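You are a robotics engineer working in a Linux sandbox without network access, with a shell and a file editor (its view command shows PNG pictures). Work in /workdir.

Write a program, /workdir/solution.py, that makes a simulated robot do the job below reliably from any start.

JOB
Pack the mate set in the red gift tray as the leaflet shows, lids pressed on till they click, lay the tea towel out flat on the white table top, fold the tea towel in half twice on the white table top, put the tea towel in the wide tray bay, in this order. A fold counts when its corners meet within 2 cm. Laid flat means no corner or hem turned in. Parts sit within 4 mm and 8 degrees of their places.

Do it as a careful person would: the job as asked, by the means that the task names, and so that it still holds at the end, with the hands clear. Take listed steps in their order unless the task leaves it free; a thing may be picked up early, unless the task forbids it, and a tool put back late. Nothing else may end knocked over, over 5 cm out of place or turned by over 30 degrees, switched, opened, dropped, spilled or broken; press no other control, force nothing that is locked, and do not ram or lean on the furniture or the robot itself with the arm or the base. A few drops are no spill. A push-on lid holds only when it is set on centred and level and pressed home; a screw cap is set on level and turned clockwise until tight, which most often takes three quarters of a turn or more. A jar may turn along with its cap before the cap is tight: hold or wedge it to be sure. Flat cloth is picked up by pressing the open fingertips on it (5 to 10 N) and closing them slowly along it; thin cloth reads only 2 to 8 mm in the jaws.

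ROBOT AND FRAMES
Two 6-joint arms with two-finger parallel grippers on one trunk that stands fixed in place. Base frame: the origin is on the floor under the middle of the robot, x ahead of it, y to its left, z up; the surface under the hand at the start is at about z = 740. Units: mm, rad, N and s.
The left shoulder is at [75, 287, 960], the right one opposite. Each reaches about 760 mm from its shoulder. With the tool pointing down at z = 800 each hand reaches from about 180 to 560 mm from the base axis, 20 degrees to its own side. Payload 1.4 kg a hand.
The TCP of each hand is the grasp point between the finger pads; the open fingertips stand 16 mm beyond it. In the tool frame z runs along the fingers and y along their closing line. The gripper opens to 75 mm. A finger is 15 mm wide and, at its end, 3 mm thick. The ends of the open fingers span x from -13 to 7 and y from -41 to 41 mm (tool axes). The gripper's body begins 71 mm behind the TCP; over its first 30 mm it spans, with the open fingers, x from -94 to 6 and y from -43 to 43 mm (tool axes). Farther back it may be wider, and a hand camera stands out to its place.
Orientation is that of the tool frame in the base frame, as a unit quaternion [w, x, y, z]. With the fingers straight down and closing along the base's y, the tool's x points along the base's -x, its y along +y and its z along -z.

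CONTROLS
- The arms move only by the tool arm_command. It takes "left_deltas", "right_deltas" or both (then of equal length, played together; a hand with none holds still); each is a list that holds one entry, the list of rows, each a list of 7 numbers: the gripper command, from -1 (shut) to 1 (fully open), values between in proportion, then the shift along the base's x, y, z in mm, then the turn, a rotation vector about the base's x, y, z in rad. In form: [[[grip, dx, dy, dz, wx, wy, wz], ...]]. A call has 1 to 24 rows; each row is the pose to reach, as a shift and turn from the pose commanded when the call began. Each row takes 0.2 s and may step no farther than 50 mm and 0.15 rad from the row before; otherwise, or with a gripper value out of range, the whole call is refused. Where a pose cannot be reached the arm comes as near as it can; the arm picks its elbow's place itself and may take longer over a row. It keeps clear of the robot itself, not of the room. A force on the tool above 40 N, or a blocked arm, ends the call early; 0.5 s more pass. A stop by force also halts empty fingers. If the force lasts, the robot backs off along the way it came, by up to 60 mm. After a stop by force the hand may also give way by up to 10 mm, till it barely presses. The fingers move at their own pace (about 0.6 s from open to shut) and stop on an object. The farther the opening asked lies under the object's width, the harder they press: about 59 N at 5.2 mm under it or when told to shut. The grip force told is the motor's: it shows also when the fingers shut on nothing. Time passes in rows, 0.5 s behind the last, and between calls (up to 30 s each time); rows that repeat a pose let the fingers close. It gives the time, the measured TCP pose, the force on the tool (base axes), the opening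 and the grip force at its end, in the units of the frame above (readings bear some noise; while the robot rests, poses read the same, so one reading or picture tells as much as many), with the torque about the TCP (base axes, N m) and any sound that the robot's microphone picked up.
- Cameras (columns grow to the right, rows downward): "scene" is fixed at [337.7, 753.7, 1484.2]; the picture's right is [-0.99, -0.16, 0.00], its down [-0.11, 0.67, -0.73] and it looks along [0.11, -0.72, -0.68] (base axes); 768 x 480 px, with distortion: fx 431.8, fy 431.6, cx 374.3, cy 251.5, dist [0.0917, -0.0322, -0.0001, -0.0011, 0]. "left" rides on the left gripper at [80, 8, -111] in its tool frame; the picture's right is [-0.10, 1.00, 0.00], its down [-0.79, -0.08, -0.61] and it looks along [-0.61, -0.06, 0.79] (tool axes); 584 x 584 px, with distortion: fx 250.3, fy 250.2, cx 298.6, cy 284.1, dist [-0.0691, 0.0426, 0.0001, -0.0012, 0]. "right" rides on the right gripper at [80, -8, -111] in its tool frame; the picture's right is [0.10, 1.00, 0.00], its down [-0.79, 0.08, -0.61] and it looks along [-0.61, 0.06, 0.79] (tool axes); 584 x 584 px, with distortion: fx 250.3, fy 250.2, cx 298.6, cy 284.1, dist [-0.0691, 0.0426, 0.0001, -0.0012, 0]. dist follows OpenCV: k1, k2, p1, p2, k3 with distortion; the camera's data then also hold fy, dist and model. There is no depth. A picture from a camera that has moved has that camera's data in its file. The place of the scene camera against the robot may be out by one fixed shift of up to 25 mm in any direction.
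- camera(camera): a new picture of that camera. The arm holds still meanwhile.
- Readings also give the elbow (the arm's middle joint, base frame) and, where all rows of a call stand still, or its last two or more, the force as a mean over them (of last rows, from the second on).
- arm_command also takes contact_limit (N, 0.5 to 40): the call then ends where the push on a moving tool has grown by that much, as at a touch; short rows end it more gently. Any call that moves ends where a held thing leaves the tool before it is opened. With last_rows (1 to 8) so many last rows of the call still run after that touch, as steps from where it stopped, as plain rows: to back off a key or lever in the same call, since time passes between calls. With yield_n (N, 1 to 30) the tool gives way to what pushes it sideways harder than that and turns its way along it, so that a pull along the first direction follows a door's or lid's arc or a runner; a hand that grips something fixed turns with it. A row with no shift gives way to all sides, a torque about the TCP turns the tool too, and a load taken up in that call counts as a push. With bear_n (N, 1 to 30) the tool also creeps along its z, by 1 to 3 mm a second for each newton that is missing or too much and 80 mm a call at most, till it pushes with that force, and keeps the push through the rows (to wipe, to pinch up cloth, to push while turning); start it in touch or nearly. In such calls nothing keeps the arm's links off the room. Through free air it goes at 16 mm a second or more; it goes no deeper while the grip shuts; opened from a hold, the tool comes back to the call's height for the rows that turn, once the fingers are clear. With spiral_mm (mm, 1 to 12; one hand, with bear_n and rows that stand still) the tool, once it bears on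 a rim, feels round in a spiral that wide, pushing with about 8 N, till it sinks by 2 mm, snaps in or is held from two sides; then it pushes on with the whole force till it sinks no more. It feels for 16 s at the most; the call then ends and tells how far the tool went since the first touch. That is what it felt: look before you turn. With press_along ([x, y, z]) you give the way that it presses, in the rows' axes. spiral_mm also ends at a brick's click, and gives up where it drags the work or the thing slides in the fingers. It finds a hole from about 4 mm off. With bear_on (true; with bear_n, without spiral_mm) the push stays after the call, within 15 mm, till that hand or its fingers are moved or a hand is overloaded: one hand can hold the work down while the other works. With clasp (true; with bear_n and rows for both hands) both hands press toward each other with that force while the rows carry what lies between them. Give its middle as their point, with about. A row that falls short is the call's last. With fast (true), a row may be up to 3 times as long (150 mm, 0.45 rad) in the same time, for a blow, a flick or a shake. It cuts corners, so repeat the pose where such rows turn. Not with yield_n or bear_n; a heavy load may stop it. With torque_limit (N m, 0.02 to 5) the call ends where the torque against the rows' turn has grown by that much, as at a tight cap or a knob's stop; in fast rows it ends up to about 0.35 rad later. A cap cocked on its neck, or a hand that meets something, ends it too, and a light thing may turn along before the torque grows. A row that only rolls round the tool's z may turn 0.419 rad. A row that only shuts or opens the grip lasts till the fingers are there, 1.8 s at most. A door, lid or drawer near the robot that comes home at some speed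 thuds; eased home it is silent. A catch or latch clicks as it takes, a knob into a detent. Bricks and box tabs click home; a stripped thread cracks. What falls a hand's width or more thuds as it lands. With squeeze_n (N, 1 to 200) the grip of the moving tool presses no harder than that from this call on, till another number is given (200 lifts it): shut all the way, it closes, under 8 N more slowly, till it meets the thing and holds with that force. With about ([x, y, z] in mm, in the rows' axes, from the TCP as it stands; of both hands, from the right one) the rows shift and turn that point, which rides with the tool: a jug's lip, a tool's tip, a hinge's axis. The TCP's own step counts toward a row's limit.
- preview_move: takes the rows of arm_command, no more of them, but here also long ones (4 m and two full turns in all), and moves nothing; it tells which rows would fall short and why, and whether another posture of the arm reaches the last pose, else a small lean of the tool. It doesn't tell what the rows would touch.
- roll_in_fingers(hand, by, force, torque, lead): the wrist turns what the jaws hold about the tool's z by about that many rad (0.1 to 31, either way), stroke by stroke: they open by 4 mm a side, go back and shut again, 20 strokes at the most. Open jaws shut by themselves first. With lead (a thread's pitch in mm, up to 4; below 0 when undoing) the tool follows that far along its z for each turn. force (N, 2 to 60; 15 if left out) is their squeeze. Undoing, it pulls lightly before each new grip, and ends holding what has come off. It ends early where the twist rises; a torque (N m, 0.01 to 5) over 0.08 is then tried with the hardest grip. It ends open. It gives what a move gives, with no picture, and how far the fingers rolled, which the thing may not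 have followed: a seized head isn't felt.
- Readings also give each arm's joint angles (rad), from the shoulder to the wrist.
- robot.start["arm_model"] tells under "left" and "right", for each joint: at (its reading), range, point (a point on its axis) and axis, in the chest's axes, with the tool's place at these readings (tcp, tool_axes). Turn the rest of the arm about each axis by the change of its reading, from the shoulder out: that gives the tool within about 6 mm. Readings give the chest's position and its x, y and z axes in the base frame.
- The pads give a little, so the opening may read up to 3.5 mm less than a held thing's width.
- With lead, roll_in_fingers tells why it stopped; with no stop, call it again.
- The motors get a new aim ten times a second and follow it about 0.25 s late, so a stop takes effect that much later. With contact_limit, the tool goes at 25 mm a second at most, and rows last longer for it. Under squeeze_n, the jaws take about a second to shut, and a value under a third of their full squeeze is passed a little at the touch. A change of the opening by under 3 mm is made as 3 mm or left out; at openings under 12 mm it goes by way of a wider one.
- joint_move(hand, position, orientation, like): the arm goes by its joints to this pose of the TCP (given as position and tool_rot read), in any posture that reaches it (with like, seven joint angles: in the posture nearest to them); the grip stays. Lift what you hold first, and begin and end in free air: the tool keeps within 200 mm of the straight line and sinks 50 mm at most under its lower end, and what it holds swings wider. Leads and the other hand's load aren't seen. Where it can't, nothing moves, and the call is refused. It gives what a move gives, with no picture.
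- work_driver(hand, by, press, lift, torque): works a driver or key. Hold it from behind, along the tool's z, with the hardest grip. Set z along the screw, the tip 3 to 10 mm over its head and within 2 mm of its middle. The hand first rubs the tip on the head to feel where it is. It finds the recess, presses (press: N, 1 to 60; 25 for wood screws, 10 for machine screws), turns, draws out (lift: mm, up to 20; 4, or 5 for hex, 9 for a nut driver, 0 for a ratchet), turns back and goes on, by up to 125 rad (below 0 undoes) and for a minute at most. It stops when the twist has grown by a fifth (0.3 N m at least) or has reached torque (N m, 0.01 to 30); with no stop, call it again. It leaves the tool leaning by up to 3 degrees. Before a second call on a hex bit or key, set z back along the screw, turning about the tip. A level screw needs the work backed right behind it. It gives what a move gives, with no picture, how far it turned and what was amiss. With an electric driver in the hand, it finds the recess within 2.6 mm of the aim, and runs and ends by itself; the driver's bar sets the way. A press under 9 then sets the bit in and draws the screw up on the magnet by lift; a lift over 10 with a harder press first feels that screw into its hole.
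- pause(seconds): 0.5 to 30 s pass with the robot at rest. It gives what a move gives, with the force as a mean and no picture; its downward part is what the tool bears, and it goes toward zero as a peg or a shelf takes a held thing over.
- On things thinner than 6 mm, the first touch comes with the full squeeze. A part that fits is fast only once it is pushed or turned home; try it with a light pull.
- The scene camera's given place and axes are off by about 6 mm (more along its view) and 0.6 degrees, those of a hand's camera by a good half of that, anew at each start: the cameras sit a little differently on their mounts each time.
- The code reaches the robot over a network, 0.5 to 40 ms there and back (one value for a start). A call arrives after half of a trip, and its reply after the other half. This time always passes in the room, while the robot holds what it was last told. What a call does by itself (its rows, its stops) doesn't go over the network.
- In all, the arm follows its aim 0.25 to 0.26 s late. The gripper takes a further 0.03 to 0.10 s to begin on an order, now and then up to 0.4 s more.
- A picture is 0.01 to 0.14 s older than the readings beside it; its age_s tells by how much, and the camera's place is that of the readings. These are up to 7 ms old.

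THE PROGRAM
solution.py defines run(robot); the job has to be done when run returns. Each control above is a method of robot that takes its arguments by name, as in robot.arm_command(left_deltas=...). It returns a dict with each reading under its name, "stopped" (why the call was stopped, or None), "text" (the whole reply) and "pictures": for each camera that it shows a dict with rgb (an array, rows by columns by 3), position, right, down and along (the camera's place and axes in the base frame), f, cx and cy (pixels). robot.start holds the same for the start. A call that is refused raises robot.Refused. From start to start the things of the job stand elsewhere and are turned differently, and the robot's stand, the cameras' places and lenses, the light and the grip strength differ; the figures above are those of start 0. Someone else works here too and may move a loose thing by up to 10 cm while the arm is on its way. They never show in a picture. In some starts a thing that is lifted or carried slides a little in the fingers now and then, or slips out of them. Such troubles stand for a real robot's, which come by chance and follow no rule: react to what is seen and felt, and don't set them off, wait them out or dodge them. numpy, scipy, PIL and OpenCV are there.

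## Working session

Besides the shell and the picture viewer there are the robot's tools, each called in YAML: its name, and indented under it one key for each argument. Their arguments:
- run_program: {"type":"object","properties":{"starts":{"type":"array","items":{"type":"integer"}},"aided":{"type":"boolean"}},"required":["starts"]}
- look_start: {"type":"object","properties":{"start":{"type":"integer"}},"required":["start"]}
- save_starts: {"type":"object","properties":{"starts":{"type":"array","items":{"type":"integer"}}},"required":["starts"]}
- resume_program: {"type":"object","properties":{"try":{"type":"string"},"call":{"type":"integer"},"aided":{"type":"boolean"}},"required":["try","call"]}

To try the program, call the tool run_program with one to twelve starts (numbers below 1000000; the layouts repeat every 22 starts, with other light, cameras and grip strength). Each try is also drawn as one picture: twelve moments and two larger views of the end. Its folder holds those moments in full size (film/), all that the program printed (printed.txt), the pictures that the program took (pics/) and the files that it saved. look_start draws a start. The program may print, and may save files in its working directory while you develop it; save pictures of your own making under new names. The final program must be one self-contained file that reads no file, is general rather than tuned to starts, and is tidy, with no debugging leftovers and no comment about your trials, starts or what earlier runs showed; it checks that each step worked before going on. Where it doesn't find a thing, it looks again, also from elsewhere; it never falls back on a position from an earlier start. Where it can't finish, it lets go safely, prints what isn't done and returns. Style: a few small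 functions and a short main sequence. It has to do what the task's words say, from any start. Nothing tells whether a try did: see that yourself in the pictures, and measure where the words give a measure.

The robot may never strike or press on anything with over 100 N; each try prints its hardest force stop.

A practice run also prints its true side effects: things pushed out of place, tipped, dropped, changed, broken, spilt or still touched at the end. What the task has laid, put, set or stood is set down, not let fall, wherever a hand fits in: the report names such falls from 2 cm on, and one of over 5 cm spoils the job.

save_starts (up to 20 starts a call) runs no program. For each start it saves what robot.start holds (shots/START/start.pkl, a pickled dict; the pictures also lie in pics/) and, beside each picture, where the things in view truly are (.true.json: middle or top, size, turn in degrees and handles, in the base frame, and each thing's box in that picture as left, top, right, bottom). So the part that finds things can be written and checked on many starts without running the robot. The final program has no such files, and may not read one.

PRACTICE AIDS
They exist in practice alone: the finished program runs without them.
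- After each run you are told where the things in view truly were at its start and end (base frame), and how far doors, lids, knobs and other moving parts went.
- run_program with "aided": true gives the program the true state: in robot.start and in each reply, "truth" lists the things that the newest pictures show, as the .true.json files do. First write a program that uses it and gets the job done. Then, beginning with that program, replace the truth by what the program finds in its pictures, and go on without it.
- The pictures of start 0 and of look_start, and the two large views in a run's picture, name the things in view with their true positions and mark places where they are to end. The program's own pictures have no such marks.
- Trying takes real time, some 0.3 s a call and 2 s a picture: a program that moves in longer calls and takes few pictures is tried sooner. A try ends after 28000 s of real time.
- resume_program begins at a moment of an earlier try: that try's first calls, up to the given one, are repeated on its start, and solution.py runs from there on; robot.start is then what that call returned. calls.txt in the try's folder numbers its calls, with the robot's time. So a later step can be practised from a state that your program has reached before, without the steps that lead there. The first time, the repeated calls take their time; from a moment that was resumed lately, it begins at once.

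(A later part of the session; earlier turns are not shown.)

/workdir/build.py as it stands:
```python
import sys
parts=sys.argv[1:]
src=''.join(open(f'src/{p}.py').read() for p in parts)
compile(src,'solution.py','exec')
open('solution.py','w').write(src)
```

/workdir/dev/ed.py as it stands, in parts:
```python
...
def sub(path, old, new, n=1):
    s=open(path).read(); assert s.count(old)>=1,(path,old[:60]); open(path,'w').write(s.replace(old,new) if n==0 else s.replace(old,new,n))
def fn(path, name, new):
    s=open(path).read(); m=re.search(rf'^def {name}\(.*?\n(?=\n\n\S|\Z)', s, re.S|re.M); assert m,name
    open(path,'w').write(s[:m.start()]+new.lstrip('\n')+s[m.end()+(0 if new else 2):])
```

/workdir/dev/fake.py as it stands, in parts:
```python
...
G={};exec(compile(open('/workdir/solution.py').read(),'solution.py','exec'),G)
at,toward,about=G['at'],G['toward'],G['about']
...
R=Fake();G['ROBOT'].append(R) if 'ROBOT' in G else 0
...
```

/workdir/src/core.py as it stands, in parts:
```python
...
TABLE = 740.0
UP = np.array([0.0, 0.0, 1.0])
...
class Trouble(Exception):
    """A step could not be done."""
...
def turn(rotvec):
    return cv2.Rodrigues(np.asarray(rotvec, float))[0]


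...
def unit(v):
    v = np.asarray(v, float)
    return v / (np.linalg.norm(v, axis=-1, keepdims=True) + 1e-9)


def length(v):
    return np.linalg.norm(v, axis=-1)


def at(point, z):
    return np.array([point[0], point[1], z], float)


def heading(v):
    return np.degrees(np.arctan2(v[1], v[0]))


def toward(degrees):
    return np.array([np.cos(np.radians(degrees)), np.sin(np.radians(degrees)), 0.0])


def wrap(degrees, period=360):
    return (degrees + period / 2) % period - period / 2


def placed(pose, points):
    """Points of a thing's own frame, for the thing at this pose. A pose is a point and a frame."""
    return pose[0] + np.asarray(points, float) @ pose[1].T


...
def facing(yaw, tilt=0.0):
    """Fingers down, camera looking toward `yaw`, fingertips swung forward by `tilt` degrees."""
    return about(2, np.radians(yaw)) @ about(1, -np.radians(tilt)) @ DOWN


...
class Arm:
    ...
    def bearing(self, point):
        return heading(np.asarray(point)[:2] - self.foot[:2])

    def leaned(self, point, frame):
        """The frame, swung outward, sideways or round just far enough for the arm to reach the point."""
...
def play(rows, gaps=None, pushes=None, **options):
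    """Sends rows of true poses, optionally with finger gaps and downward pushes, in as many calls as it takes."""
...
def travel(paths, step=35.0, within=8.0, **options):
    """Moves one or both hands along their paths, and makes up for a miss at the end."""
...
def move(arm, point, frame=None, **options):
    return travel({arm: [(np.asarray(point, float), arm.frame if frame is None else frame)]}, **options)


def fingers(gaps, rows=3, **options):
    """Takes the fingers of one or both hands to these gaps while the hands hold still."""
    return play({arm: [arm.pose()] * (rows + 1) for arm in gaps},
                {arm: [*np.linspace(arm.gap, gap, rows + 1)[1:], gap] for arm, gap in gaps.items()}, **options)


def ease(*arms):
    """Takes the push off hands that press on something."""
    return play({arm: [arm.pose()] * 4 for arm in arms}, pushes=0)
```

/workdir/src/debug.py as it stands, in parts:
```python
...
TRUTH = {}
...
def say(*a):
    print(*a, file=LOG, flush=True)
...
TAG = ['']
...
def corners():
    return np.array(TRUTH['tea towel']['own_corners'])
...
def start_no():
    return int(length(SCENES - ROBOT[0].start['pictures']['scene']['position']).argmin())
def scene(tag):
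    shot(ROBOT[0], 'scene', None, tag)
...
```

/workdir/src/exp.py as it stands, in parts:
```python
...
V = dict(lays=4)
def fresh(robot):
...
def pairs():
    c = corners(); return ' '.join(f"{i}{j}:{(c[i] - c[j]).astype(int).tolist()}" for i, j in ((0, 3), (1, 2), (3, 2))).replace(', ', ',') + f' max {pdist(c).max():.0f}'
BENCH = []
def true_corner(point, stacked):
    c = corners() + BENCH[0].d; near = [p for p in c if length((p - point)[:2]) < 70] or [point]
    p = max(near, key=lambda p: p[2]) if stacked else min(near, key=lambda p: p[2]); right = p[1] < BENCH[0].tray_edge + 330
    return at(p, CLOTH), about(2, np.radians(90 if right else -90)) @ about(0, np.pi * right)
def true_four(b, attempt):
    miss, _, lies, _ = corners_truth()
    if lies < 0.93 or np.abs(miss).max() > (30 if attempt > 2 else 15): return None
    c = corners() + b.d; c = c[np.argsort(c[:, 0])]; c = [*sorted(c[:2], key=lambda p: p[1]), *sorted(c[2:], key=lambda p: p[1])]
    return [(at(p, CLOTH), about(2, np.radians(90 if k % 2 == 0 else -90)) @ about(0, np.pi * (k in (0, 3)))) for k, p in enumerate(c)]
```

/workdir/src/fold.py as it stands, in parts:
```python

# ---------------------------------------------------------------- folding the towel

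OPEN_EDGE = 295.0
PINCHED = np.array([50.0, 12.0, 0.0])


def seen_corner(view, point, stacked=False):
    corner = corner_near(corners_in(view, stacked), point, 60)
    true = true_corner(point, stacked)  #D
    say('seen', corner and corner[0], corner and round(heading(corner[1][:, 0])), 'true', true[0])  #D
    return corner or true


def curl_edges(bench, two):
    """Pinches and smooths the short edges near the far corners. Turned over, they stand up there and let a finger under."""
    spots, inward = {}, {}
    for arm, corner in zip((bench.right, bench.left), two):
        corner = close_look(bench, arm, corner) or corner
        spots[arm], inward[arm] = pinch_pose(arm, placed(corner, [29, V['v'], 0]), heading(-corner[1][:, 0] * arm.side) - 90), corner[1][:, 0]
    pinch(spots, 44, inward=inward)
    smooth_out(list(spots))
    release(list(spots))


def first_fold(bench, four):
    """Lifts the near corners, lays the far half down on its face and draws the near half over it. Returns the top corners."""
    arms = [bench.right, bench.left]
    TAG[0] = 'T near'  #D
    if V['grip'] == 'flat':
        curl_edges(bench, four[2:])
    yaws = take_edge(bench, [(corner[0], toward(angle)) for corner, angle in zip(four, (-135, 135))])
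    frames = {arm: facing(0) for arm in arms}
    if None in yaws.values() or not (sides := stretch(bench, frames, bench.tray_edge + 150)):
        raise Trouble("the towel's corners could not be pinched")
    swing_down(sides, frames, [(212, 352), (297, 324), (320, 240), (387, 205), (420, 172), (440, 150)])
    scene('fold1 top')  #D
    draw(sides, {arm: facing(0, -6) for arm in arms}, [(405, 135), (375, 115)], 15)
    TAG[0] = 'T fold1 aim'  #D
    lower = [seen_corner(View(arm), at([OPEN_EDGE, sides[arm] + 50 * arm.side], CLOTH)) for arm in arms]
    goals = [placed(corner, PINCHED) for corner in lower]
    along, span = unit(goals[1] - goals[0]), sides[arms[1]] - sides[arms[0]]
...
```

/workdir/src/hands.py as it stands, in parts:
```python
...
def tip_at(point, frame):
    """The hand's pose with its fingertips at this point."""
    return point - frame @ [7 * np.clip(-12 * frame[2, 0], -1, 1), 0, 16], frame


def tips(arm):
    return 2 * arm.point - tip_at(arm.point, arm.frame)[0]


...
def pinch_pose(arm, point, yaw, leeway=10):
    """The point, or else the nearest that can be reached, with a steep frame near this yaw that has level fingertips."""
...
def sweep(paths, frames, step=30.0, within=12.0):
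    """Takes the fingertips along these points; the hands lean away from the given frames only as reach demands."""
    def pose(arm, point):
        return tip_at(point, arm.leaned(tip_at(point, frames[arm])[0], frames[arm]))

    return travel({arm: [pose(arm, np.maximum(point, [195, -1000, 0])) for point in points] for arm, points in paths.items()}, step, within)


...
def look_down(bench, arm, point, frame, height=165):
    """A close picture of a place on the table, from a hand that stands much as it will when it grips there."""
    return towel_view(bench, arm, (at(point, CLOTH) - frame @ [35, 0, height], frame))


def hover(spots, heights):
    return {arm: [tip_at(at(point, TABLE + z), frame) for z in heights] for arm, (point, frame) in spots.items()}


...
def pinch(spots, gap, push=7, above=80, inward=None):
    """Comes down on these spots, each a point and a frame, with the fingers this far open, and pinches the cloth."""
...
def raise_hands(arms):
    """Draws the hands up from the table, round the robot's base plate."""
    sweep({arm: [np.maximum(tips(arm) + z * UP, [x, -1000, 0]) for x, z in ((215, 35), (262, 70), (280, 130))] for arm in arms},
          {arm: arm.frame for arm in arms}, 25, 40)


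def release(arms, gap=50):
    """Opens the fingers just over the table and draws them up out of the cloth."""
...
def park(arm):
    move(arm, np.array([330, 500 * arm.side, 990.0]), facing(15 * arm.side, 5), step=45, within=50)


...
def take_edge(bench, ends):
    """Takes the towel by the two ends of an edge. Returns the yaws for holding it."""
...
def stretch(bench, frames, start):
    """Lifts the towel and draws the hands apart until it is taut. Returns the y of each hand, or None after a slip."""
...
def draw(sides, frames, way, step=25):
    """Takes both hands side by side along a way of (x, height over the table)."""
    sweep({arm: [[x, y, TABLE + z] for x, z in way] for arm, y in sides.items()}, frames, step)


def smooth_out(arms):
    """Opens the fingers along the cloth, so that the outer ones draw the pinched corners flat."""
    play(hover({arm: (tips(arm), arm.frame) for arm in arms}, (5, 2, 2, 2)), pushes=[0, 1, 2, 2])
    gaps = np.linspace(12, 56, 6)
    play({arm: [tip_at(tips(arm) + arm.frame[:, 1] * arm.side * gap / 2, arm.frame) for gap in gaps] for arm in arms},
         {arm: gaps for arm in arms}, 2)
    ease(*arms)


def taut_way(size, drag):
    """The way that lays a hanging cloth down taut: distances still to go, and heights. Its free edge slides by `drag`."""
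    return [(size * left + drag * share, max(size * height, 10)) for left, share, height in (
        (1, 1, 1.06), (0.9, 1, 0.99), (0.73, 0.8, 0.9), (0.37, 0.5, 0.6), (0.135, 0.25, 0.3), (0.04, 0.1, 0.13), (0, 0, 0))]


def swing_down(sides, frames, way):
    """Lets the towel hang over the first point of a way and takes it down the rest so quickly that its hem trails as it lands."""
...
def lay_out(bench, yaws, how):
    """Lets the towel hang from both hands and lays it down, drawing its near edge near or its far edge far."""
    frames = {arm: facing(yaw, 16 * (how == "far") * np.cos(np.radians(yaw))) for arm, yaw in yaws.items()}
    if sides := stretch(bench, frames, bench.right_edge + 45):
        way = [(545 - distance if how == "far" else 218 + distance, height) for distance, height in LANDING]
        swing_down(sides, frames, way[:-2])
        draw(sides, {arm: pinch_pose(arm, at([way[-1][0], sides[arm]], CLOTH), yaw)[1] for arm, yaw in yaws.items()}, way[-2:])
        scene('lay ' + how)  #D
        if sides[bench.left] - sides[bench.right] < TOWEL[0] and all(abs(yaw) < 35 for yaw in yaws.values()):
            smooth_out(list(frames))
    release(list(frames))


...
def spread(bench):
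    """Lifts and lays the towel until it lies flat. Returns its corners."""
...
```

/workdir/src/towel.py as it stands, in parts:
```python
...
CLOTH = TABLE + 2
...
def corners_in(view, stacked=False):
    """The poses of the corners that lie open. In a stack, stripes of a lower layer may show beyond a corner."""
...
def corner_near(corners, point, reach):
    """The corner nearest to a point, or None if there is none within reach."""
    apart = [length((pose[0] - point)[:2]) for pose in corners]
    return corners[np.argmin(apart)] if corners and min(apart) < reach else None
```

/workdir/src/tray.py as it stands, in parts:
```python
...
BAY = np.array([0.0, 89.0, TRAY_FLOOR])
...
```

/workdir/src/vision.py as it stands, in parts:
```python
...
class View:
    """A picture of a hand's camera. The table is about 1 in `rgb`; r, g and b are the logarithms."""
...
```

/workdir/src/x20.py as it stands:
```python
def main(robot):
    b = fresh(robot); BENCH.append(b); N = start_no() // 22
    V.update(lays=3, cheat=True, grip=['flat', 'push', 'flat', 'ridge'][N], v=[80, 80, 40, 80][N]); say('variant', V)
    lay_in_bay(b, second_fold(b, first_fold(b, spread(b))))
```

View /workdir/v/a.png

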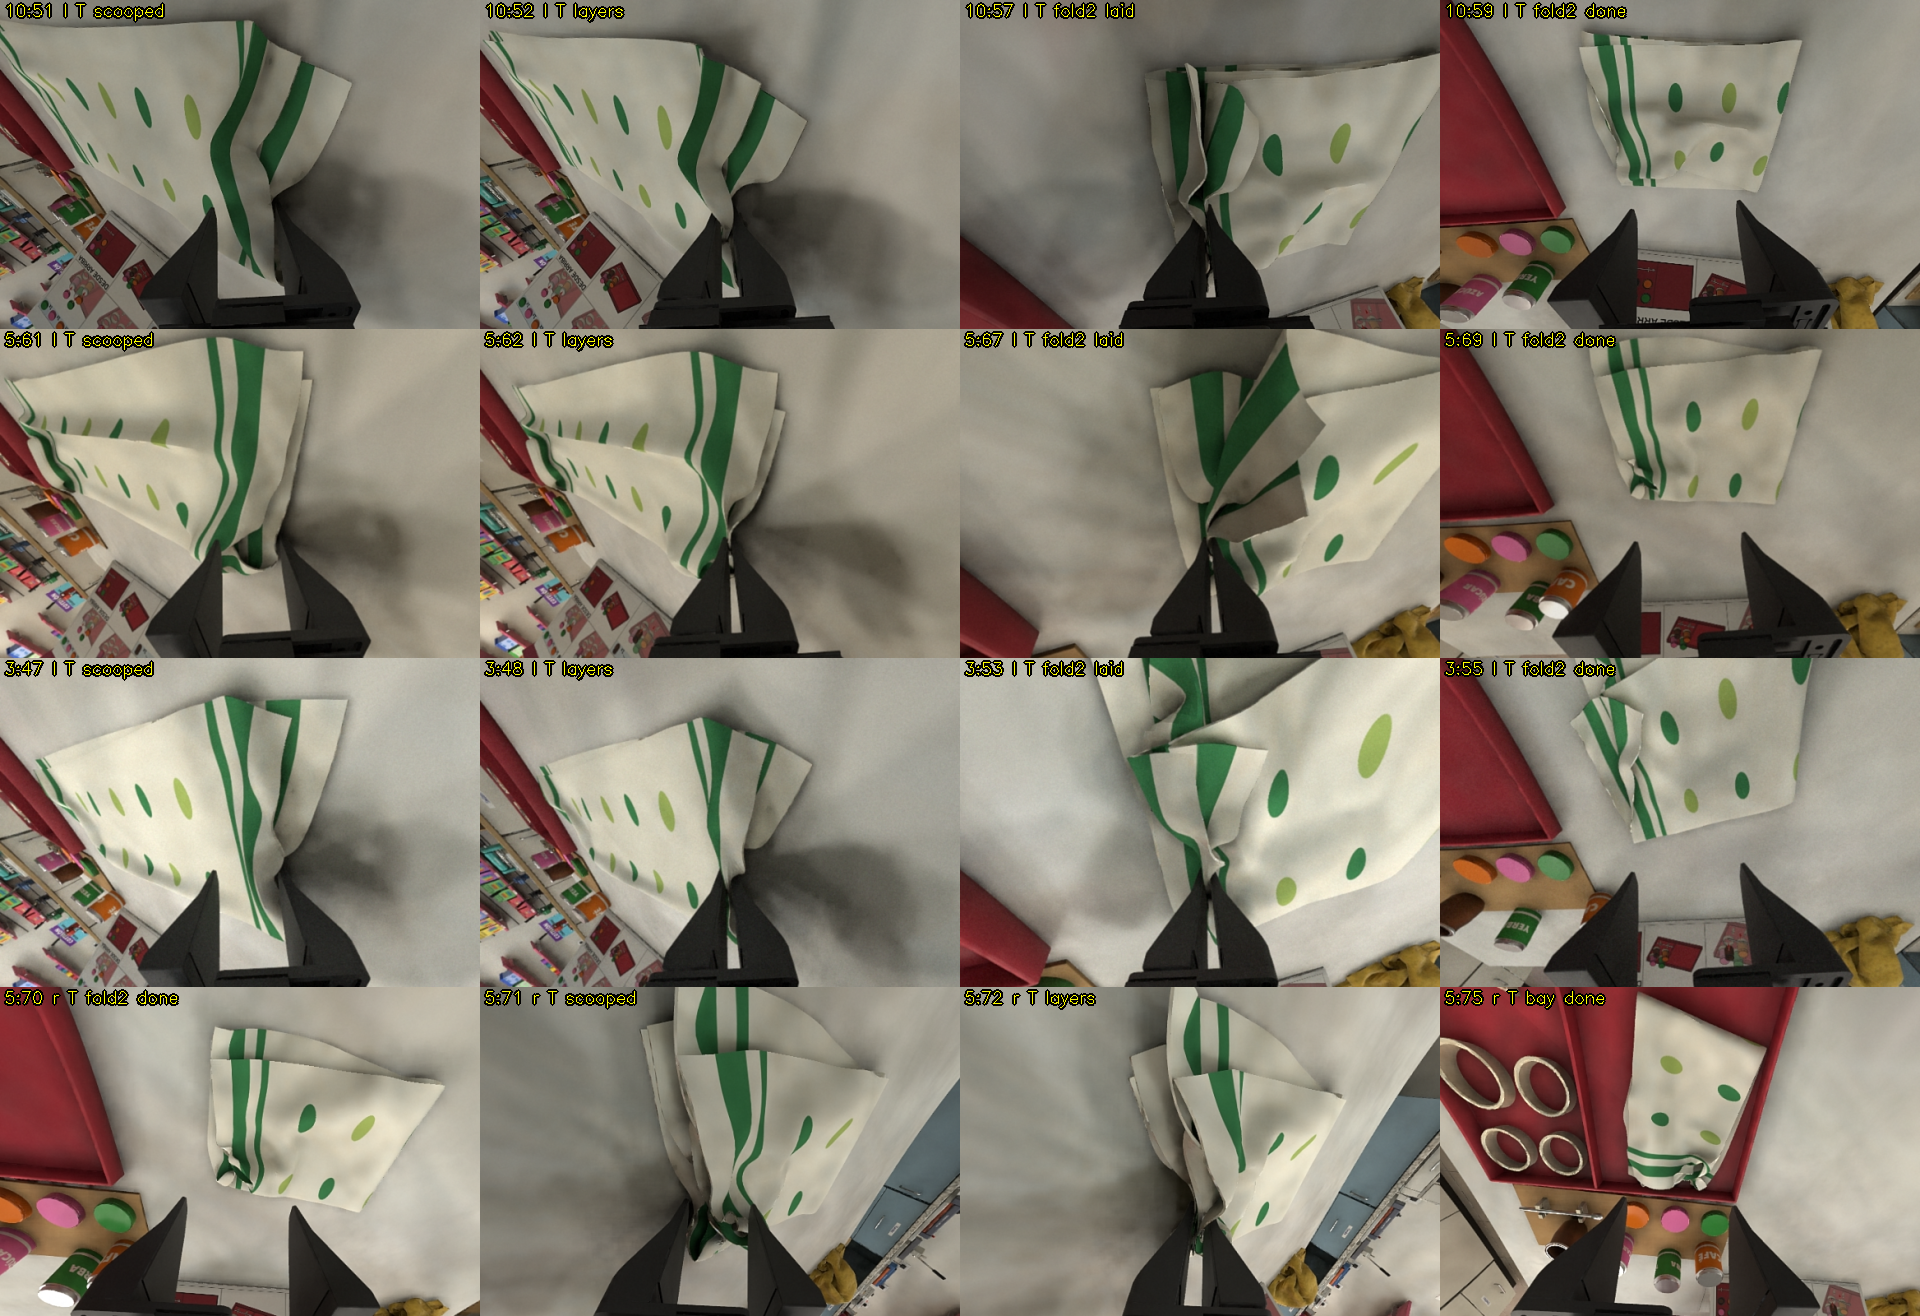

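```bash
cd /workdir/dev; cp ../src/fold.py ../src/fold_v5.py; cp ../src/hands.py ../src/hands_v5.py; cat ed.py; cat dry4.py; cat > e1.py <<'EOF'
from ed import *
fn('hands.py', 'smooth_out', '''def smooth_out(outward, start=12, end=56):
    """Opens the fingers along the cloth, each hand in its direction: the inner finger stays and the outer one draws the cloth flat."""
    spots = {arm: (tips(arm) - arm.gap / 2 * outward[arm] * (arm.gap > 9), arm.frame) for arm in outward}
    play(hover({arm: (tips(arm), arm.frame) for arm in outward}, (5, 2, 2, 2)), pushes=[0, 1, 2, 2])
    gaps = np.linspace(start, end, 6)
    play({arm: [tip_at(at(point + outward[arm] * gap / 2, tips(arm)[2]), frame) for gap in gaps] for arm, (point, frame) in spots.items()},
         {arm: gaps for arm in outward}, 2)
    ease(*outward)
    return spots


def stroke(spots, outward, start):
    """Comes down with the inner finger on a spot and the fingers this far open, and smooths the cloth outward from there."""
    for arm in spots:
        arm.gap = max(arm.gap, 13)
    travel({arm: [tip_at(at(tips(arm), max(tips(arm)[2], TABLE + 38)), arm.frame)] for arm in spots}, 20, 20)
    for arm in spots:
        arm.gap = start
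    travel(hover({arm: (point + outward[arm] * start / 2, frame) for arm, (point, frame) in spots.items()}, (38, 38, 30)), 25, 3)
    smooth_out(outward, start, 66)


def sideways(arms):
    return {arm: unit(at(arm.frame[:, 1], 0)) * arm.side for arm in arms}''')
sub('hands.py', "smooth_out(list(frames))", "smooth_out(sideways(frames))")
open('fold.py', 'w').write('''

# ---------------------------------------------------------------- folding the towel

OPEN_EDGE = 295.0
PINCHED = np.array([50.0, 12.0, 0.0])


def seen_corner(view, point, stacked=False):
    corner = corner_near(corners_in(view, stacked), point, 60)
    true = true_corner(point, stacked)  #D
    say('seen', corner and corner[0], corner and round(heading(corner[1][:, 0])), 'true', true[0])  #D
    return corner or true


def inspect(bench, arm, corner, tag):
    TAG[0] = 'T ' + tag
    view = look_down(bench, arm, placed(corner, [35, 40, 0]), facing(0), 150)
    say('RESULT', tag, pairs(), TRUTH['tea towel']['top_z'])  #D
    return seen_corner(view, corner[0], True)


def first_fold(bench, four):
    """Lifts the near corners, lays the far half down on its face and draws the near half over it. Returns the lower corners."""
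    arms = [bench.right, bench.left]
    TAG[0] = 'T near'  #D
    park(bench.left)
    yaws = take_edge(bench, [(corner[0], toward(angle)) for corner, angle in zip(four, (-135, 135))])
    frames = {arm: facing(0) for arm in arms}
    if None in yaws.values() or not (sides := stretch(bench, frames, bench.tray_edge + 150)):
        raise Trouble("the towel's corners could not be pinched")
    swing_down(sides, frames, [(222, 352), (307, 324), (330, 240), (392, 205), (425, 172), (445, 150)])
    scene('fold1 top')  #D
    draw(sides, {arm: facing(0, -6) for arm in arms}, [(410, 135), (380, 115)], 15)
    TAG[0] = 'T fold1 aim'  #D
    lower = [seen_corner(View(arm), at([OPEN_EDGE, sides[arm] + 50 * arm.side], CLOTH)) for arm in arms]
    goals = [placed(corner, PINCHED) for corner in lower]
    along, span = unit(goals[1] - goals[0]), sides[arms[1]] - sides[arms[0]]
    back = np.cross(along, UP)
    sweep({arm: [at(sum(goals) / 2 + arm.side * span / 2 * along + x * back, TABLE + z) for x, z in ((35, 75), (8, 35), (0, 12))] for arm in arms},
          {arm: facing(heading(back)) for arm in arms}, 15, 4)
    TAG[0] = 'T fold1 laid'; View(arms[0]); View(arms[1]); say('RESULT laid', round(span), length(goals[1] - goals[0]).round(), pairs())  #D
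    outward = sideways(arms)
    spots = smooth_out(outward)
    TAG[0] = 'T fold1 smooth'; View(arms[0]); View(arms[1]); say('RESULT smooth', pairs())  #D
    stroke(spots, outward, 24)
    release(arms)
    for arm, corner in zip(arms, lower):
        inspect(bench, arm, corner, 'fold1 done')
    return lower


def pinch_edge(arm, edge, inward, layers):
    """Pins the layers with one finger and pushes their edges up against it with the other."""
    yaw = wrap(heading(inward) - 90 - arm.bearing(edge), 180) + arm.bearing(edge)
    frame = turn(np.cross(inward, UP) * np.radians(1.5 * layers)) @ pinch_pose(arm, edge + 22 * inward, yaw, 0)[1]
    before = corners()  #D
    held = pinch({arm: (edge + 21 * inward, frame)}, 66, 10, inward={arm: inward})
    TAG[0] = 'T layers'; View(arm); say('LAYERS', arm.opening, arm.grip, (corners() - before).astype(int).tolist())  #D
    if not held:
        raise Trouble("the towel's end could not be gripped")


def second_fold(bench, lower):
    """Takes the left end of the strip and lays it on the right end. Returns the lower corner."""
    arm, v, inset = bench.left, V['v2'], 54
    park(bench.right)
    target = inspect(bench, arm, lower[0], 'fold2 aim')
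    move(arm, at(placed(lower[1], [20, v, 0]), TABLE + 130), facing(0), step=45, within=30)
    pinch_edge(arm, placed(lower[1], [0, v, 0]), lower[1][1][:, 0], 2)
    start, goal, outward = tips(arm), placed(target, [inset, v, 0]), -target[1][:, 0]

    def arc(angles):
        poses = []
        for angle in np.radians(angles):
            point = at(start + (goal - start) * (1 - np.cos(angle)) / 2, TABLE + 12 + 0.9 * (230 - inset) * np.sin(angle))
            frame = facing(heading(target[1][:, 1]))
            poses.append(tip_at(point, arm.leaned(tip_at(point, frame)[0], frame)))
        return {arm: poses}

    travel(arc((15, 30, 45, 60, 75, 90, 105, 120)), 15, 20)
    TAG[0] = 'T fold2 top'; View(arm); scene('fold2 top')  #D
    travel(arc((135, 150, 165, 180)), 15, 4)
    TAG[0] = 'T fold2 laid'; View(arm); say('RESULT laid', pairs())  #D
    frame = pinch_pose(arm, goal, heading(target[1][:, 1]), 0)[1]
    fingers({arm: 40})
    raise_hands([arm])
    inspect(bench, arm, target, 'fold2 open')
    stroke({arm: (placed(target, [70, 22, 0]), frame)}, {arm: outward}, 13)
    raise_hands([arm])
    inspect(bench, arm, target, 'fold2 done')
    park(arm)
    return lower[0]


def knock_up(bench, corner, edge, inward):
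    arm = bench.right
    pinch_edge(arm, placed(corner, edge), inward, 4)
    spots = smooth_out({arm: -inward})
    TAG[0] = 'T knock smooth'; View(arm); say('RESULT smooth', pairs())  #D
    stroke(spots, {arm: -inward}, 24)
    raise_hands([arm])
    inspect(bench, arm, corner, 'knocked')


def lay_in_bay(bench, corner):
    """Lifts the folded towel by its open end and draws it down into the bay."""
    arm, bay, v, inset = bench.right, placed(bench.tray, BAY), V['vt'], 54
    pinch_edge(arm, placed(corner, [0, v, 0]), corner[1][:, 0], 4)
    start, upright = tips(arm), {arm: facing(90)}
    sweep({arm: [start + [0, 15, 60]]}, {arm: arm.frame}, 20)
    TAG[0] = 'T lifted'; View(arm); say('RESULT lifted', pairs())  #D
    sweep({arm: [start + [20, 60, 160], start + [30, 60, 270]]}, {arm: facing(0)}, 20)
    way = [[bay[0] + 105 - inset - distance, bay[1] - 80 + v, TABLE + 10 + height] for distance, height in taut_way(220 - inset, 20)]
    sweep({arm: [[380, bay[1] + 60, 1020], at(way[0], 1020), way[0], way[0]]}, upright, 20)
    scene('bay hang'); say('RESULT bayhang', pairs())  #D
    sweep({arm: way[1:]}, upright, 15, 5)
    TAG[0] = 'T bay laid'; View(arm); say('RESULT baylaid', pairs())  #D
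    outward = sideways([arm])
    spots = smooth_out(outward)
    TAG[0] = 'T bay smooth'; View(arm); say('RESULT smooth', pairs())  #D
    stroke(spots, outward, 24)
    raise_hands([arm])
    TAG[0] = 'T bay done'; look_down(bench, arm, bay, facing(0), 230); say('RESULT bay', pairs(), TRUTH['tea towel']['top_z'], corners().mean(0) + bench.d - bay)  #D
''')
open('x21.py', 'w').write('''def main(robot):
    b = fresh(robot); BENCH.append(b); N = start_no() // 22
    V.update(lays=2, cheat=True, v2=[25, 45, 80, 55][N], vt=[25, 45, 45, 25][N]); say('variant', V)
    c = second_fold(b, first_fold(b, spread(b)))
    inspect(b, b.right, c, 'right look')
    if N in (0, 3): knock_up(b, c, [30, 0, 0], c[1][:, 1])
    if N in (1,): knock_up(b, c, [0, 25, 0], c[1][:, 0])
    lay_in_bay(b, c)
''')
sub('exp.py', "(30 if attempt > 2 else 15)", "(30 if attempt > 1 else 20)")
EOF
python3 e1.py; cd ..; python3 build.py core vision tray towel hands fold debug exp x21; cd dev; python3 dry4.py 2>&1 | tail -20
```

```text
import re,os
os.chdir('/workdir/src')
def sub(path, old, new, n=1):
    s=open(path).read(); assert s.count(old)>=1,(path,old[:60]); open(path,'w').write(s.replace(old,new) if n==0 else s.replace(old,new,n))
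def fn(path, name, new):
    s=open(path).read(); m=re.search(rf'^def {name}\(.*?\n(?=\n\n\S|\Z)', s, re.S|re.M); assert m,name
    open(path,'w').write(s[:m.start()]+new.lstrip('\n')+s[m.end()+(0 if new else 2):])
from fake import *
G['BENCH'].append(b)
G['V'].update(lays=2,cheat=False,grip='flat',v=40);G['TAG'][0]='T'
old=G['flat_corners'];G['flat_corners']=lambda c:None
try:G['spread'](b)
except G['Trouble'] as e:print(e,R.t)
G['flat_corners']=old
G['take_heap'](b,np.array([[300.,150,742],[450,150,742]]));G['release']([b.left,b.right])
exec(open('/workdir/dev/dry3.py').read().split('\n',2)[2])
the towel does not lie flat 136.00000000000003
[array([207.8, -69.9, 742. ]), array([208.2, 390.2, 742. ]), array([551.8, -70.2, 742. ]), array([553.8, 389.6, 742. ])] 221.90000000000015
[array([300.3, -78.2, 742. ]), array([295. , 590.9, 742. ])] 295.6000000000001
Traceback (most recent call last):
  File "/workdir/dev/dry4.py", line 9, in <module>
    exec(open('/workdir/dev/dry3.py').read().split('\n',2)[2])
    ~~~~^^^^^^^^^^^^^^^^^^^^^^^^^^^^^^^^^^^^^^^^^^^^^^^^^^^^^^
  File "<string>", line 10, in <module>
  File "solution.py", line 1118, in second_fold
    arm, v, inset = bench.left, V['v2'], 54
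                                ~^^^^^^
KeyError: 'v2'
```

```bash
cd /workdir/dev; cat fake.py dry3.py
```

```text
"""a crude stand-in robot for dry runs of the towel code"""
import sys,pickle,numpy as np,cv2,os
from scipy.spatial.transform import Rotation as Ro
os.chdir('/tmp')
G={};exec(compile(open('/workdir/solution.py').read(),'solution.py','exec'),G)
at,toward,about=G['at'],G['toward'],G['about']
class Fake:
    class Refused(Exception):pass
    def __init__(s):
        s.start=pickle.load(open('/workdir/shots/0/start.pkl','rb'));s.st={k:v for k,v in s.start.items()};s.t=0;s.calls=0
        s.mount={n:G['joined'](G['undone'](s.pose(n)),G['camera_pose'](s.start['pictures'][n])) for n in('left','right')}
        s.towel=(at([208,-70],742),about(2,np.pi/2)@about(0,np.pi));s.size=(460,345);s.rays={}
    def pose(s,n):
        w,x,y,z=s.st[n+'_tool_rot'];return np.array(s.st[n+'_position'],float),Ro.from_quat([x,y,z,w]).as_matrix()
    def reply(s):
        s.calls+=1;c=[G['placed'](s.towel,p).tolist() for p in([0,0,0],[460,0,0],[460,345,0],[0,345,0])]
        return dict(s.st,time_s=s.t,stopped=None,text='',truth=[dict(name='tea towel',own_corners=c,lies_open=1,top_z=745),dict(name='red gift tray',centre=[360,-390,757])])
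    def arm_command(s,**k):
        for n in('left','right'):
            if n+'_deltas' in k:
                rows=np.array(k[n+'_deltas'][0]);assert 1<=len(rows)<=24 and np.isfinite(rows).all()
                p,f=s.pose(n);r=rows[-1];x,y,z,w=Ro.from_matrix(G['turn'](r[4:])@f).as_quat()
                s.st[n+'_position']=p+r[1:4];s.st[n+'_tool_rot']=[w,x,y,z];s.st[n+'_opening']=max(2,(r[0]+1)*37.5);s.st[n+'_grasp_force']=50*(r[0]<-.9)
        s.t+=.5+.2*len(rows);return s.reply()
    def camera(s,camera):
        P=dict(s.start['pictures'][camera])
        if camera!='scene':
            p,f=G['joined'](s.pose(camera),s.mount[camera]);P.update(position=p,right=f[:,0],down=f[:,1],along=f[:,2])
            if camera not in s.rays:
                uv=np.stack(np.meshgrid(np.arange(584.),np.arange(584.)),-1).reshape(-1,1,2)
                s.rays[camera]=np.c_[cv2.undistortPoints(uv,np.array([[P['f'],0,P['cx']],[0,P['fy'],P['cy']],[0,0,1]]),np.array(P['dist'],float))[:,0],np.ones(len(uv))]
            d=s.rays[camera]@f.T;g=p+d*(742-p[2])/np.minimum(d[:,2:],-.01);x,y,_=G['placed'](G['undone'](s.towel),g).T
            on=(x>0)&(x<s.size[0])&(y>0)&(y<s.size[1]);e=np.minimum(x,460-x)
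            gr=((e>18.6)&(e<34.6))|((e>46)&(e<53))|((e>80)&((((x-101.5+32.125)%64.25-32.125)/8.2)**2+(((y-48+41.5)%83-41.5)/15.8)**2<1))
            im=np.full((len(g),3),185,np.uint8);im[on]=200;im[on&gr]=(50,120,70);P['rgb']=im.reshape(584,584,3)
        return dict(s.reply(),pictures={camera:P})
R=Fake();G['ROBOT'].append(R) if 'ROBOT' in G else 0
class B:pass
b=B();b.left,b.right=G['Arm'](R,'left'),G['Arm'](R,'right');b.tray=np.array([360.,-390,740]),np.eye(3);b.tray_edge=-178;b.right_edge=-70;b.d=np.zeros(3)
from fake import *
G['BENCH'].append(b)
for grip in ('flat','push'):
    G['V'].update(plan=(),beside=4,pull=440,lays=2,cheat=True,grip=grip,v=80);G['TAG'][0]='T'
    R.towel=(at([208,-70],742),about(2,np.pi/2)@about(0,np.pi));R.size=(460,345)
    four=G['spread'](b);print([f[0] for f in four],R.t)
    old=G['stretch']
    def stretch(*a):
        r=old(*a);R.towel=(at([300,-78],742),about(2,np.pi/2)@about(0,np.pi));R.size=(460,172);return r
    G['stretch']=stretch
    t=G['first_fold'](b,four);print([f[0] for f in t],R.t);G['stretch']=old
    c=G['second_fold'](b,t);print(c[0],R.t);G['lay_in_bay'](b,c);print(R.t,R.calls)
```

```bash
cd /workdir/dev; cat > dry5.py <<'EOF'
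from fake import *
G['BENCH'].append(b)
for v in (25,80):
    G['V'].update(lays=2,cheat=True,v2=v,vt=v);G['TAG'][0]='T'
    R.towel=(at([208,-70],742),about(2,np.pi/2)@about(0,np.pi));R.size=(460,345)
    four=G['spread'](b);print([f[0] for f in four],R.t)
    old=G['stretch']
    def stretch(*a):
        r=old(*a);R.towel=(at([300,-78],742),about(2,np.pi/2)@about(0,np.pi));R.size=(460,172)
        y=r[b.right];return {b.right:y,b.left:y+375}
    G['stretch']=stretch
    t=G['first_fold'](b,four);print([f[0] for f in t],R.t);G['stretch']=old
    c=G['second_fold'](b,t);print(c[0],R.t)
    G['knock_up'](b,c,[30,0,0],c[1][:,1]);G['knock_up'](b,c,[0,25,0],c[1][:,0]);print(R.t)
    G['lay_in_bay'](b,c);print(R.t,R.calls)
EOF
python3 dry5.py 2>&1 | tail -20; sed -n '/RESULT laid/,$p' /tmp/log.txt | grep -v "^hem\|^PIC\|RESULT" | cut -c1-100 | head -90
```

```text
[array([207.8, -69.9, 742. ]), array([208. , 389.9, 742. ]), array([552. , -70.1, 742. ]), array([552.3, 390.3, 742. ])] 7.8999999999999995
[array([300. , -77.9, 742. ]), array([300., 382., 742.])] 82.89999999999998
[300.  -77.9 742. ] 133.4
196.10000000000014
247.50000000000026 180
[array([207.7, -69.9, 742. ]), array([208.1, 390. , 742. ]), array([554.1, -69.6, 742. ]), array([552.7, 390.1, 742. ])] 255.40000000000026
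[array([300. , -77.9, 742. ]), array([300., 382., 742.])] 330.40000000000003
[300.  -77.9 742. ] 381.59999999999997
444.29999999999984
497.49999999999966 363
  t64.7 r2 r n4 [314.9 -32.6 758. ] e [ -3.4  -5.9 -11.5] [-1.6  0.8  0.1] F [ 0.  -0.2  0.3] op 2  
  t64.7 r2 l n4 [315.3 341.9 758. ] e [-4.  -3.1 -6.5] [-1.   1.   0.1] F [-1.1  1.  -0.7] op 2  
    >> ['']
  t66.4 r2 r n6 [314.9 -60.6 746.6] e [ 0.3 -3.8 -3.8] [-0.3  0.3  0.2] F [ 0.  -0.2  0.3] op 56.0  
  t66.4 r2 l n6 [315.4 369.9 751.6] e [-0.3 -2.8 -4.1] [-1.1  0.8 -0. ] F [-1.1  1.  -0.7] op 56.0  
    >> ['']
  t67.7 r2 r n4 [315.2 -64.4 742.8] e [1.5 3.5 3.2] [0.5 0.3 0. ] F [ 0.  -0.2  0.3] op 56.0  
  t67.7 r2 l n4 [315.  367.1 747.4] e [3.6 0.8 2.7] [ 0.1 -0.1 -0. ] F [-1.1  1.  -0.7] op 56.0  
    >> ['']
  t69.0 r2 r n4 [316.7 -60.9 794. ] e [2.  1.6 3.1] [ 0. -0.  0.] F [ 0.  -0.2  0.3] op 56.0  
  t69.0 r2 l n4 [318.6 368.  794. ] e [2.9 0.6 3. ] [ 0.  -0.1 -0. ] F [-1.1  1.  -0.7] op 56.0  
    >> ['']
  t70.3 r2 r n4 [314.9 -44.6 786. ] e [ -4.7  -4.  -10.1] [-0.8  0.9 -0. ] F [ 0.  -0.2  0.3] op 24.
  t70.3 r2 l n4 [315.3 353.9 786. ] e [-5.7 -3.6 -7.5] [-0.2  1.1  0.2] F [-1.1  1.  -0.7] op 24.0  
    >> ['']
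  t71.2 r2 r n2 [314.9 -44.6 786. ] e [ 5.   4.1 10.2] [ 0.9 -0.9  0. ] F [ 0.  -0.2  0.3] op 24.0  
  t71.2 r2 l n2 [315.3 353.9 786. ] e [6.2 3.5 7.2] [ 0.2 -1.1 -0.2] F [-1.1  1.  -0.7] op 24.0  
    >> ['']
  t72.1 r2 r n2 [314.9 -44.6 786. ] e [ -4.7  -4.  -10.4] [-0.8  0.9 -0. ] F [ 0.  -0.2  0.3] op 24.
  t72.1 r2 l n2 [315.3 353.9 786. ] e [-5.9 -3.6 -7.4] [-0.2  1.1  0.2] F [-1.1  1.  -0.7] op 24.0  
    >> ['']
  t73.0 r2 r n2 [314.9 -44.6 786. ] e [ 4.8  4.4 10.2] [ 0.9 -0.9  0. ] F [ 0.  -0.2  0.3] op 24.0  
  t73.0 r2 l n2 [315.3 353.9 786. ] e [6.2 3.6 7.2] [ 0.2 -1.1 -0.2] F [-1.1  1.  -0.7] op 24.0  
    >> ['']
  t74.3 r2 r n4 [319.7 -40.2 758.1] e [ -5.7  -7.6 -14.7] [-1.7  0.9  0.2] F [ 0.  -0.2  0.3] op 24.
  t74.3 r2 l n4 [321.5 357.5 758.1] e [-7.3 -4.1 -9.7] [-1.1  1.1  0.1] F [-1.1  1.  -0.7] op 24.0  
    >> ['']
  t76.0 r2 r n6 [319.7 -61.2 743.4] e [-1.9 -5.6 -7.2] [-0.4  0.4  0.2] F [ 0.  -0.2  0.3] op 66.0  
  t76.0 r2 l n6 [321.5 378.5 748.5] e [-3.7 -3.5 -7.3] [-1.2  1.  -0. ] F [-1.1  1.  -0.7] op 66.0  
    >> ['']
  t77.3 r2 r n4 [317.8 -66.8 736.2] e [-0.3  1.9 -0.3] [0.5 0.4 0. ] F [ 0.  -0.2  0.3] op 66.0  
  t77.3 r2 l n4 [317.8 375.  741.2] e [ 0.6  0.3 -0.3] [ 0.  0. -0.] F [-1.1  1.  -0.7] op 66.0  
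    >> ['']
  t78.6 r2 r n4 [317.5 -64.9 735.9] e [-0.7 -0.7 -1.5] [-0.2  0.2  0. ] F [ 0.  -0.2  0.3] op 66.0  
  t78.6 r2 l n4 [318.4 375.2 740.9] e [-0.6 -0.1 -0.7] [-0.   0.2 -0. ] F [-1.1  1.  -0.7] op 66.0  
    >> ['']
  t80.7 r2 r n8 [316.7 -65.6 864.4] e [-0.  -0.   1.4] [ 0.1 -0.2 -0. ] F [ 0.  -0.2  0.3] op 66.0  
  t80.7 r2 l n8 [317.8 375.1 870.2] e [-0.7 -0.2  1. ] [ 0.  -0.1 -0. ] F [-1.1  1.  -0.7] op 66.0  
    >> ['']
  t81.8 r2 r n3 [375.  -42.9 892. ] e [ 0.2 -4.1 -7.5] [-0.8  1.   0.2] F [ 0.  -0.2  0.3] op 75.0  
    >> ['']
seen [299.6 -77.4 745. ] 90 true [300. -78. 742.]
  t82.9 r2 l n3 [375.  346.9 892. ] e [-1.1 -2.9 -4.9] [-0.2  1.   0.2] F [-1.1  1.  -0.7] op 75.0  
    >> ['']
seen [300.1 381.6 745. ] -90 true [300. 382. 742.]
  t85.8 r2 r n12 [ 330. -500.  990.] e [-1.2  1.8  1.6] [ 1.  -0.3  0.1] F [ 0.  -0.2  0.3] op 75.0 
    >> ['']
  t88.3 r2 l n10 [375.  -42.9 892. ] e [-1.5  0.3 -3.3] [ 0.4 -0.2  0. ] F [-1.1  1.  -0.7] op 75.0 
    >> ['']
seen [300.2 -77.6 745. ] 90 true [300. -78. 742.]
  t91.0 r2 l n11 [325.  361.9 870. ] e [3.9 3.  2.6] [-0.4 -0.5 -0.2] F [-1.1  1.  -0.7] op 75.0  
    >> ['']
  t92.3 r2 l n4 [325.  361.8 781. ] e [-1.  -2.2  0.4] [-0.7 -0.2  0. ] F [-1.1  1.  -0.7] op 66.0  
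    >> ['']
  t94.0 r2 l n6 [325.  361.8 758. ] e [-1.5 -0.5 -6. ] [-0.1  0.1 -0.1] F [-1.1  1.  -0.7] op 66.0  
    >> ['']
floor [-4.0]
  t98.3 r2 l n19 [325.  328.8 752. ] e [ 0.8  1.1 -6.9] [ 1.2 -0.7 -0.1] F [-1.1  1.  -0.7] op 2  
    >> ['']
  t99.8 r2 l n5 [325.  328.8 764. ] e [6.8 0.7 7.4] [ 0.2 -1.   0.6] F [-1.1  1.  -0.7] op 2  
    >> ['']
held [(2, np.int64(50))]
LAYERS 2 50 [[0, 0, 0], [0, 0, 0], [0, 0, 0], [0, 0, 0]]
  t105.1 r2 l n29 [327.1 107.  921. ] e [ 3.2 -0.2  2.8] [ 1.  -0.2  0.2] F [-1.1  1.  -0.7] op 2  
    >> ['']
  t106.6 r2 l n29 [326.4  64.5 905.2] e [ 1.5 -3.7 -0.7] [-1.  -0.3  0. ] F [-1.1  1.  -0.7] op 2  
    >> ['']
  t109.7 r2 l n13 [325.  -23.5 768. ] e [-4.4  6.2 -5.1] [1.2 0.3 0. ] F [-1.1  1.  -0.7] op 2  
    >> ['']
  t110.6 r2 l n2 [325.  -23.5 768. ] e [ 3.2 -1.   4.9] [-0.6  0.3 -0.2] F [-1.1  1.  -0.7] op 2  
    >> ['']
  t111.5 r2 l n2 [325.  -23.5 768. ] e [-3.   0.7 -4.5] [ 0.6 -0.4  0.2] F [-1.1  1.  -0.7] op 2  
    >> ['']
  t112.4 r2 l n2 [325.  -23.5 768. ] e [ 4.2 -2.1  8.1] [-1.   0.  -0.2] F [-1.1  1.  -0.7] op 2  
    >> ['']
  t113.7 r2 l n4 [329.2 -25.6 776.1] e [-0.  0.  0.] [ 0. -0. -0.] F [-1.1  1.  -0.7] op 40.0  
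    >> ['']
  t115.8 r2 l n8 [329.2 -25.6 906.1] e [ 1.2 -1.2  9.3] [-0.9 -0.9  0. ] F [-1.1  1.  -0.7] op 40.0 
    >> ['']
  t116.9 r2 l n3 [375.1 -42.5 892. ] e [  0.3   2.6 -11.1] [1.5 0.6 0. ] F [-1.1  1.  -0.7] op 75.0 
    >> ['']
seen [299.9 -77.6 745. ] 90 true [300. -78. 742.]
  t117.8 r2 l n2 [375.4 -39.9 880.9] e [ 0. -0.  0.] [-0. -0. -0.] F [-1.1  1.  -0.7] op 75.0  
    >> ['']
  t119.9 r2 l n8 [322.  -14.1 786. ] e [-5.4 -2.4 -2.2] [-0.4  0.4  0.2] F [-1.1  1.  -0.7] op 13.0 
    >> ['']
  t120.8 r2 l n2 [322.  -14.1 786. ] e [5.4 2.1 3.3] [ 0.4 -0.5 -0.2] F [-1.1  1.  -0.7] op 13.0  
    >> ['']
  t121.7 r2 l n2 [322.  -14.1 786. ] e [-4.7 -2.9 -1.3] [-0.6  0.3  0.2] F [-1.1  1.  -0.7] op 13.0 
    >> ['']
```

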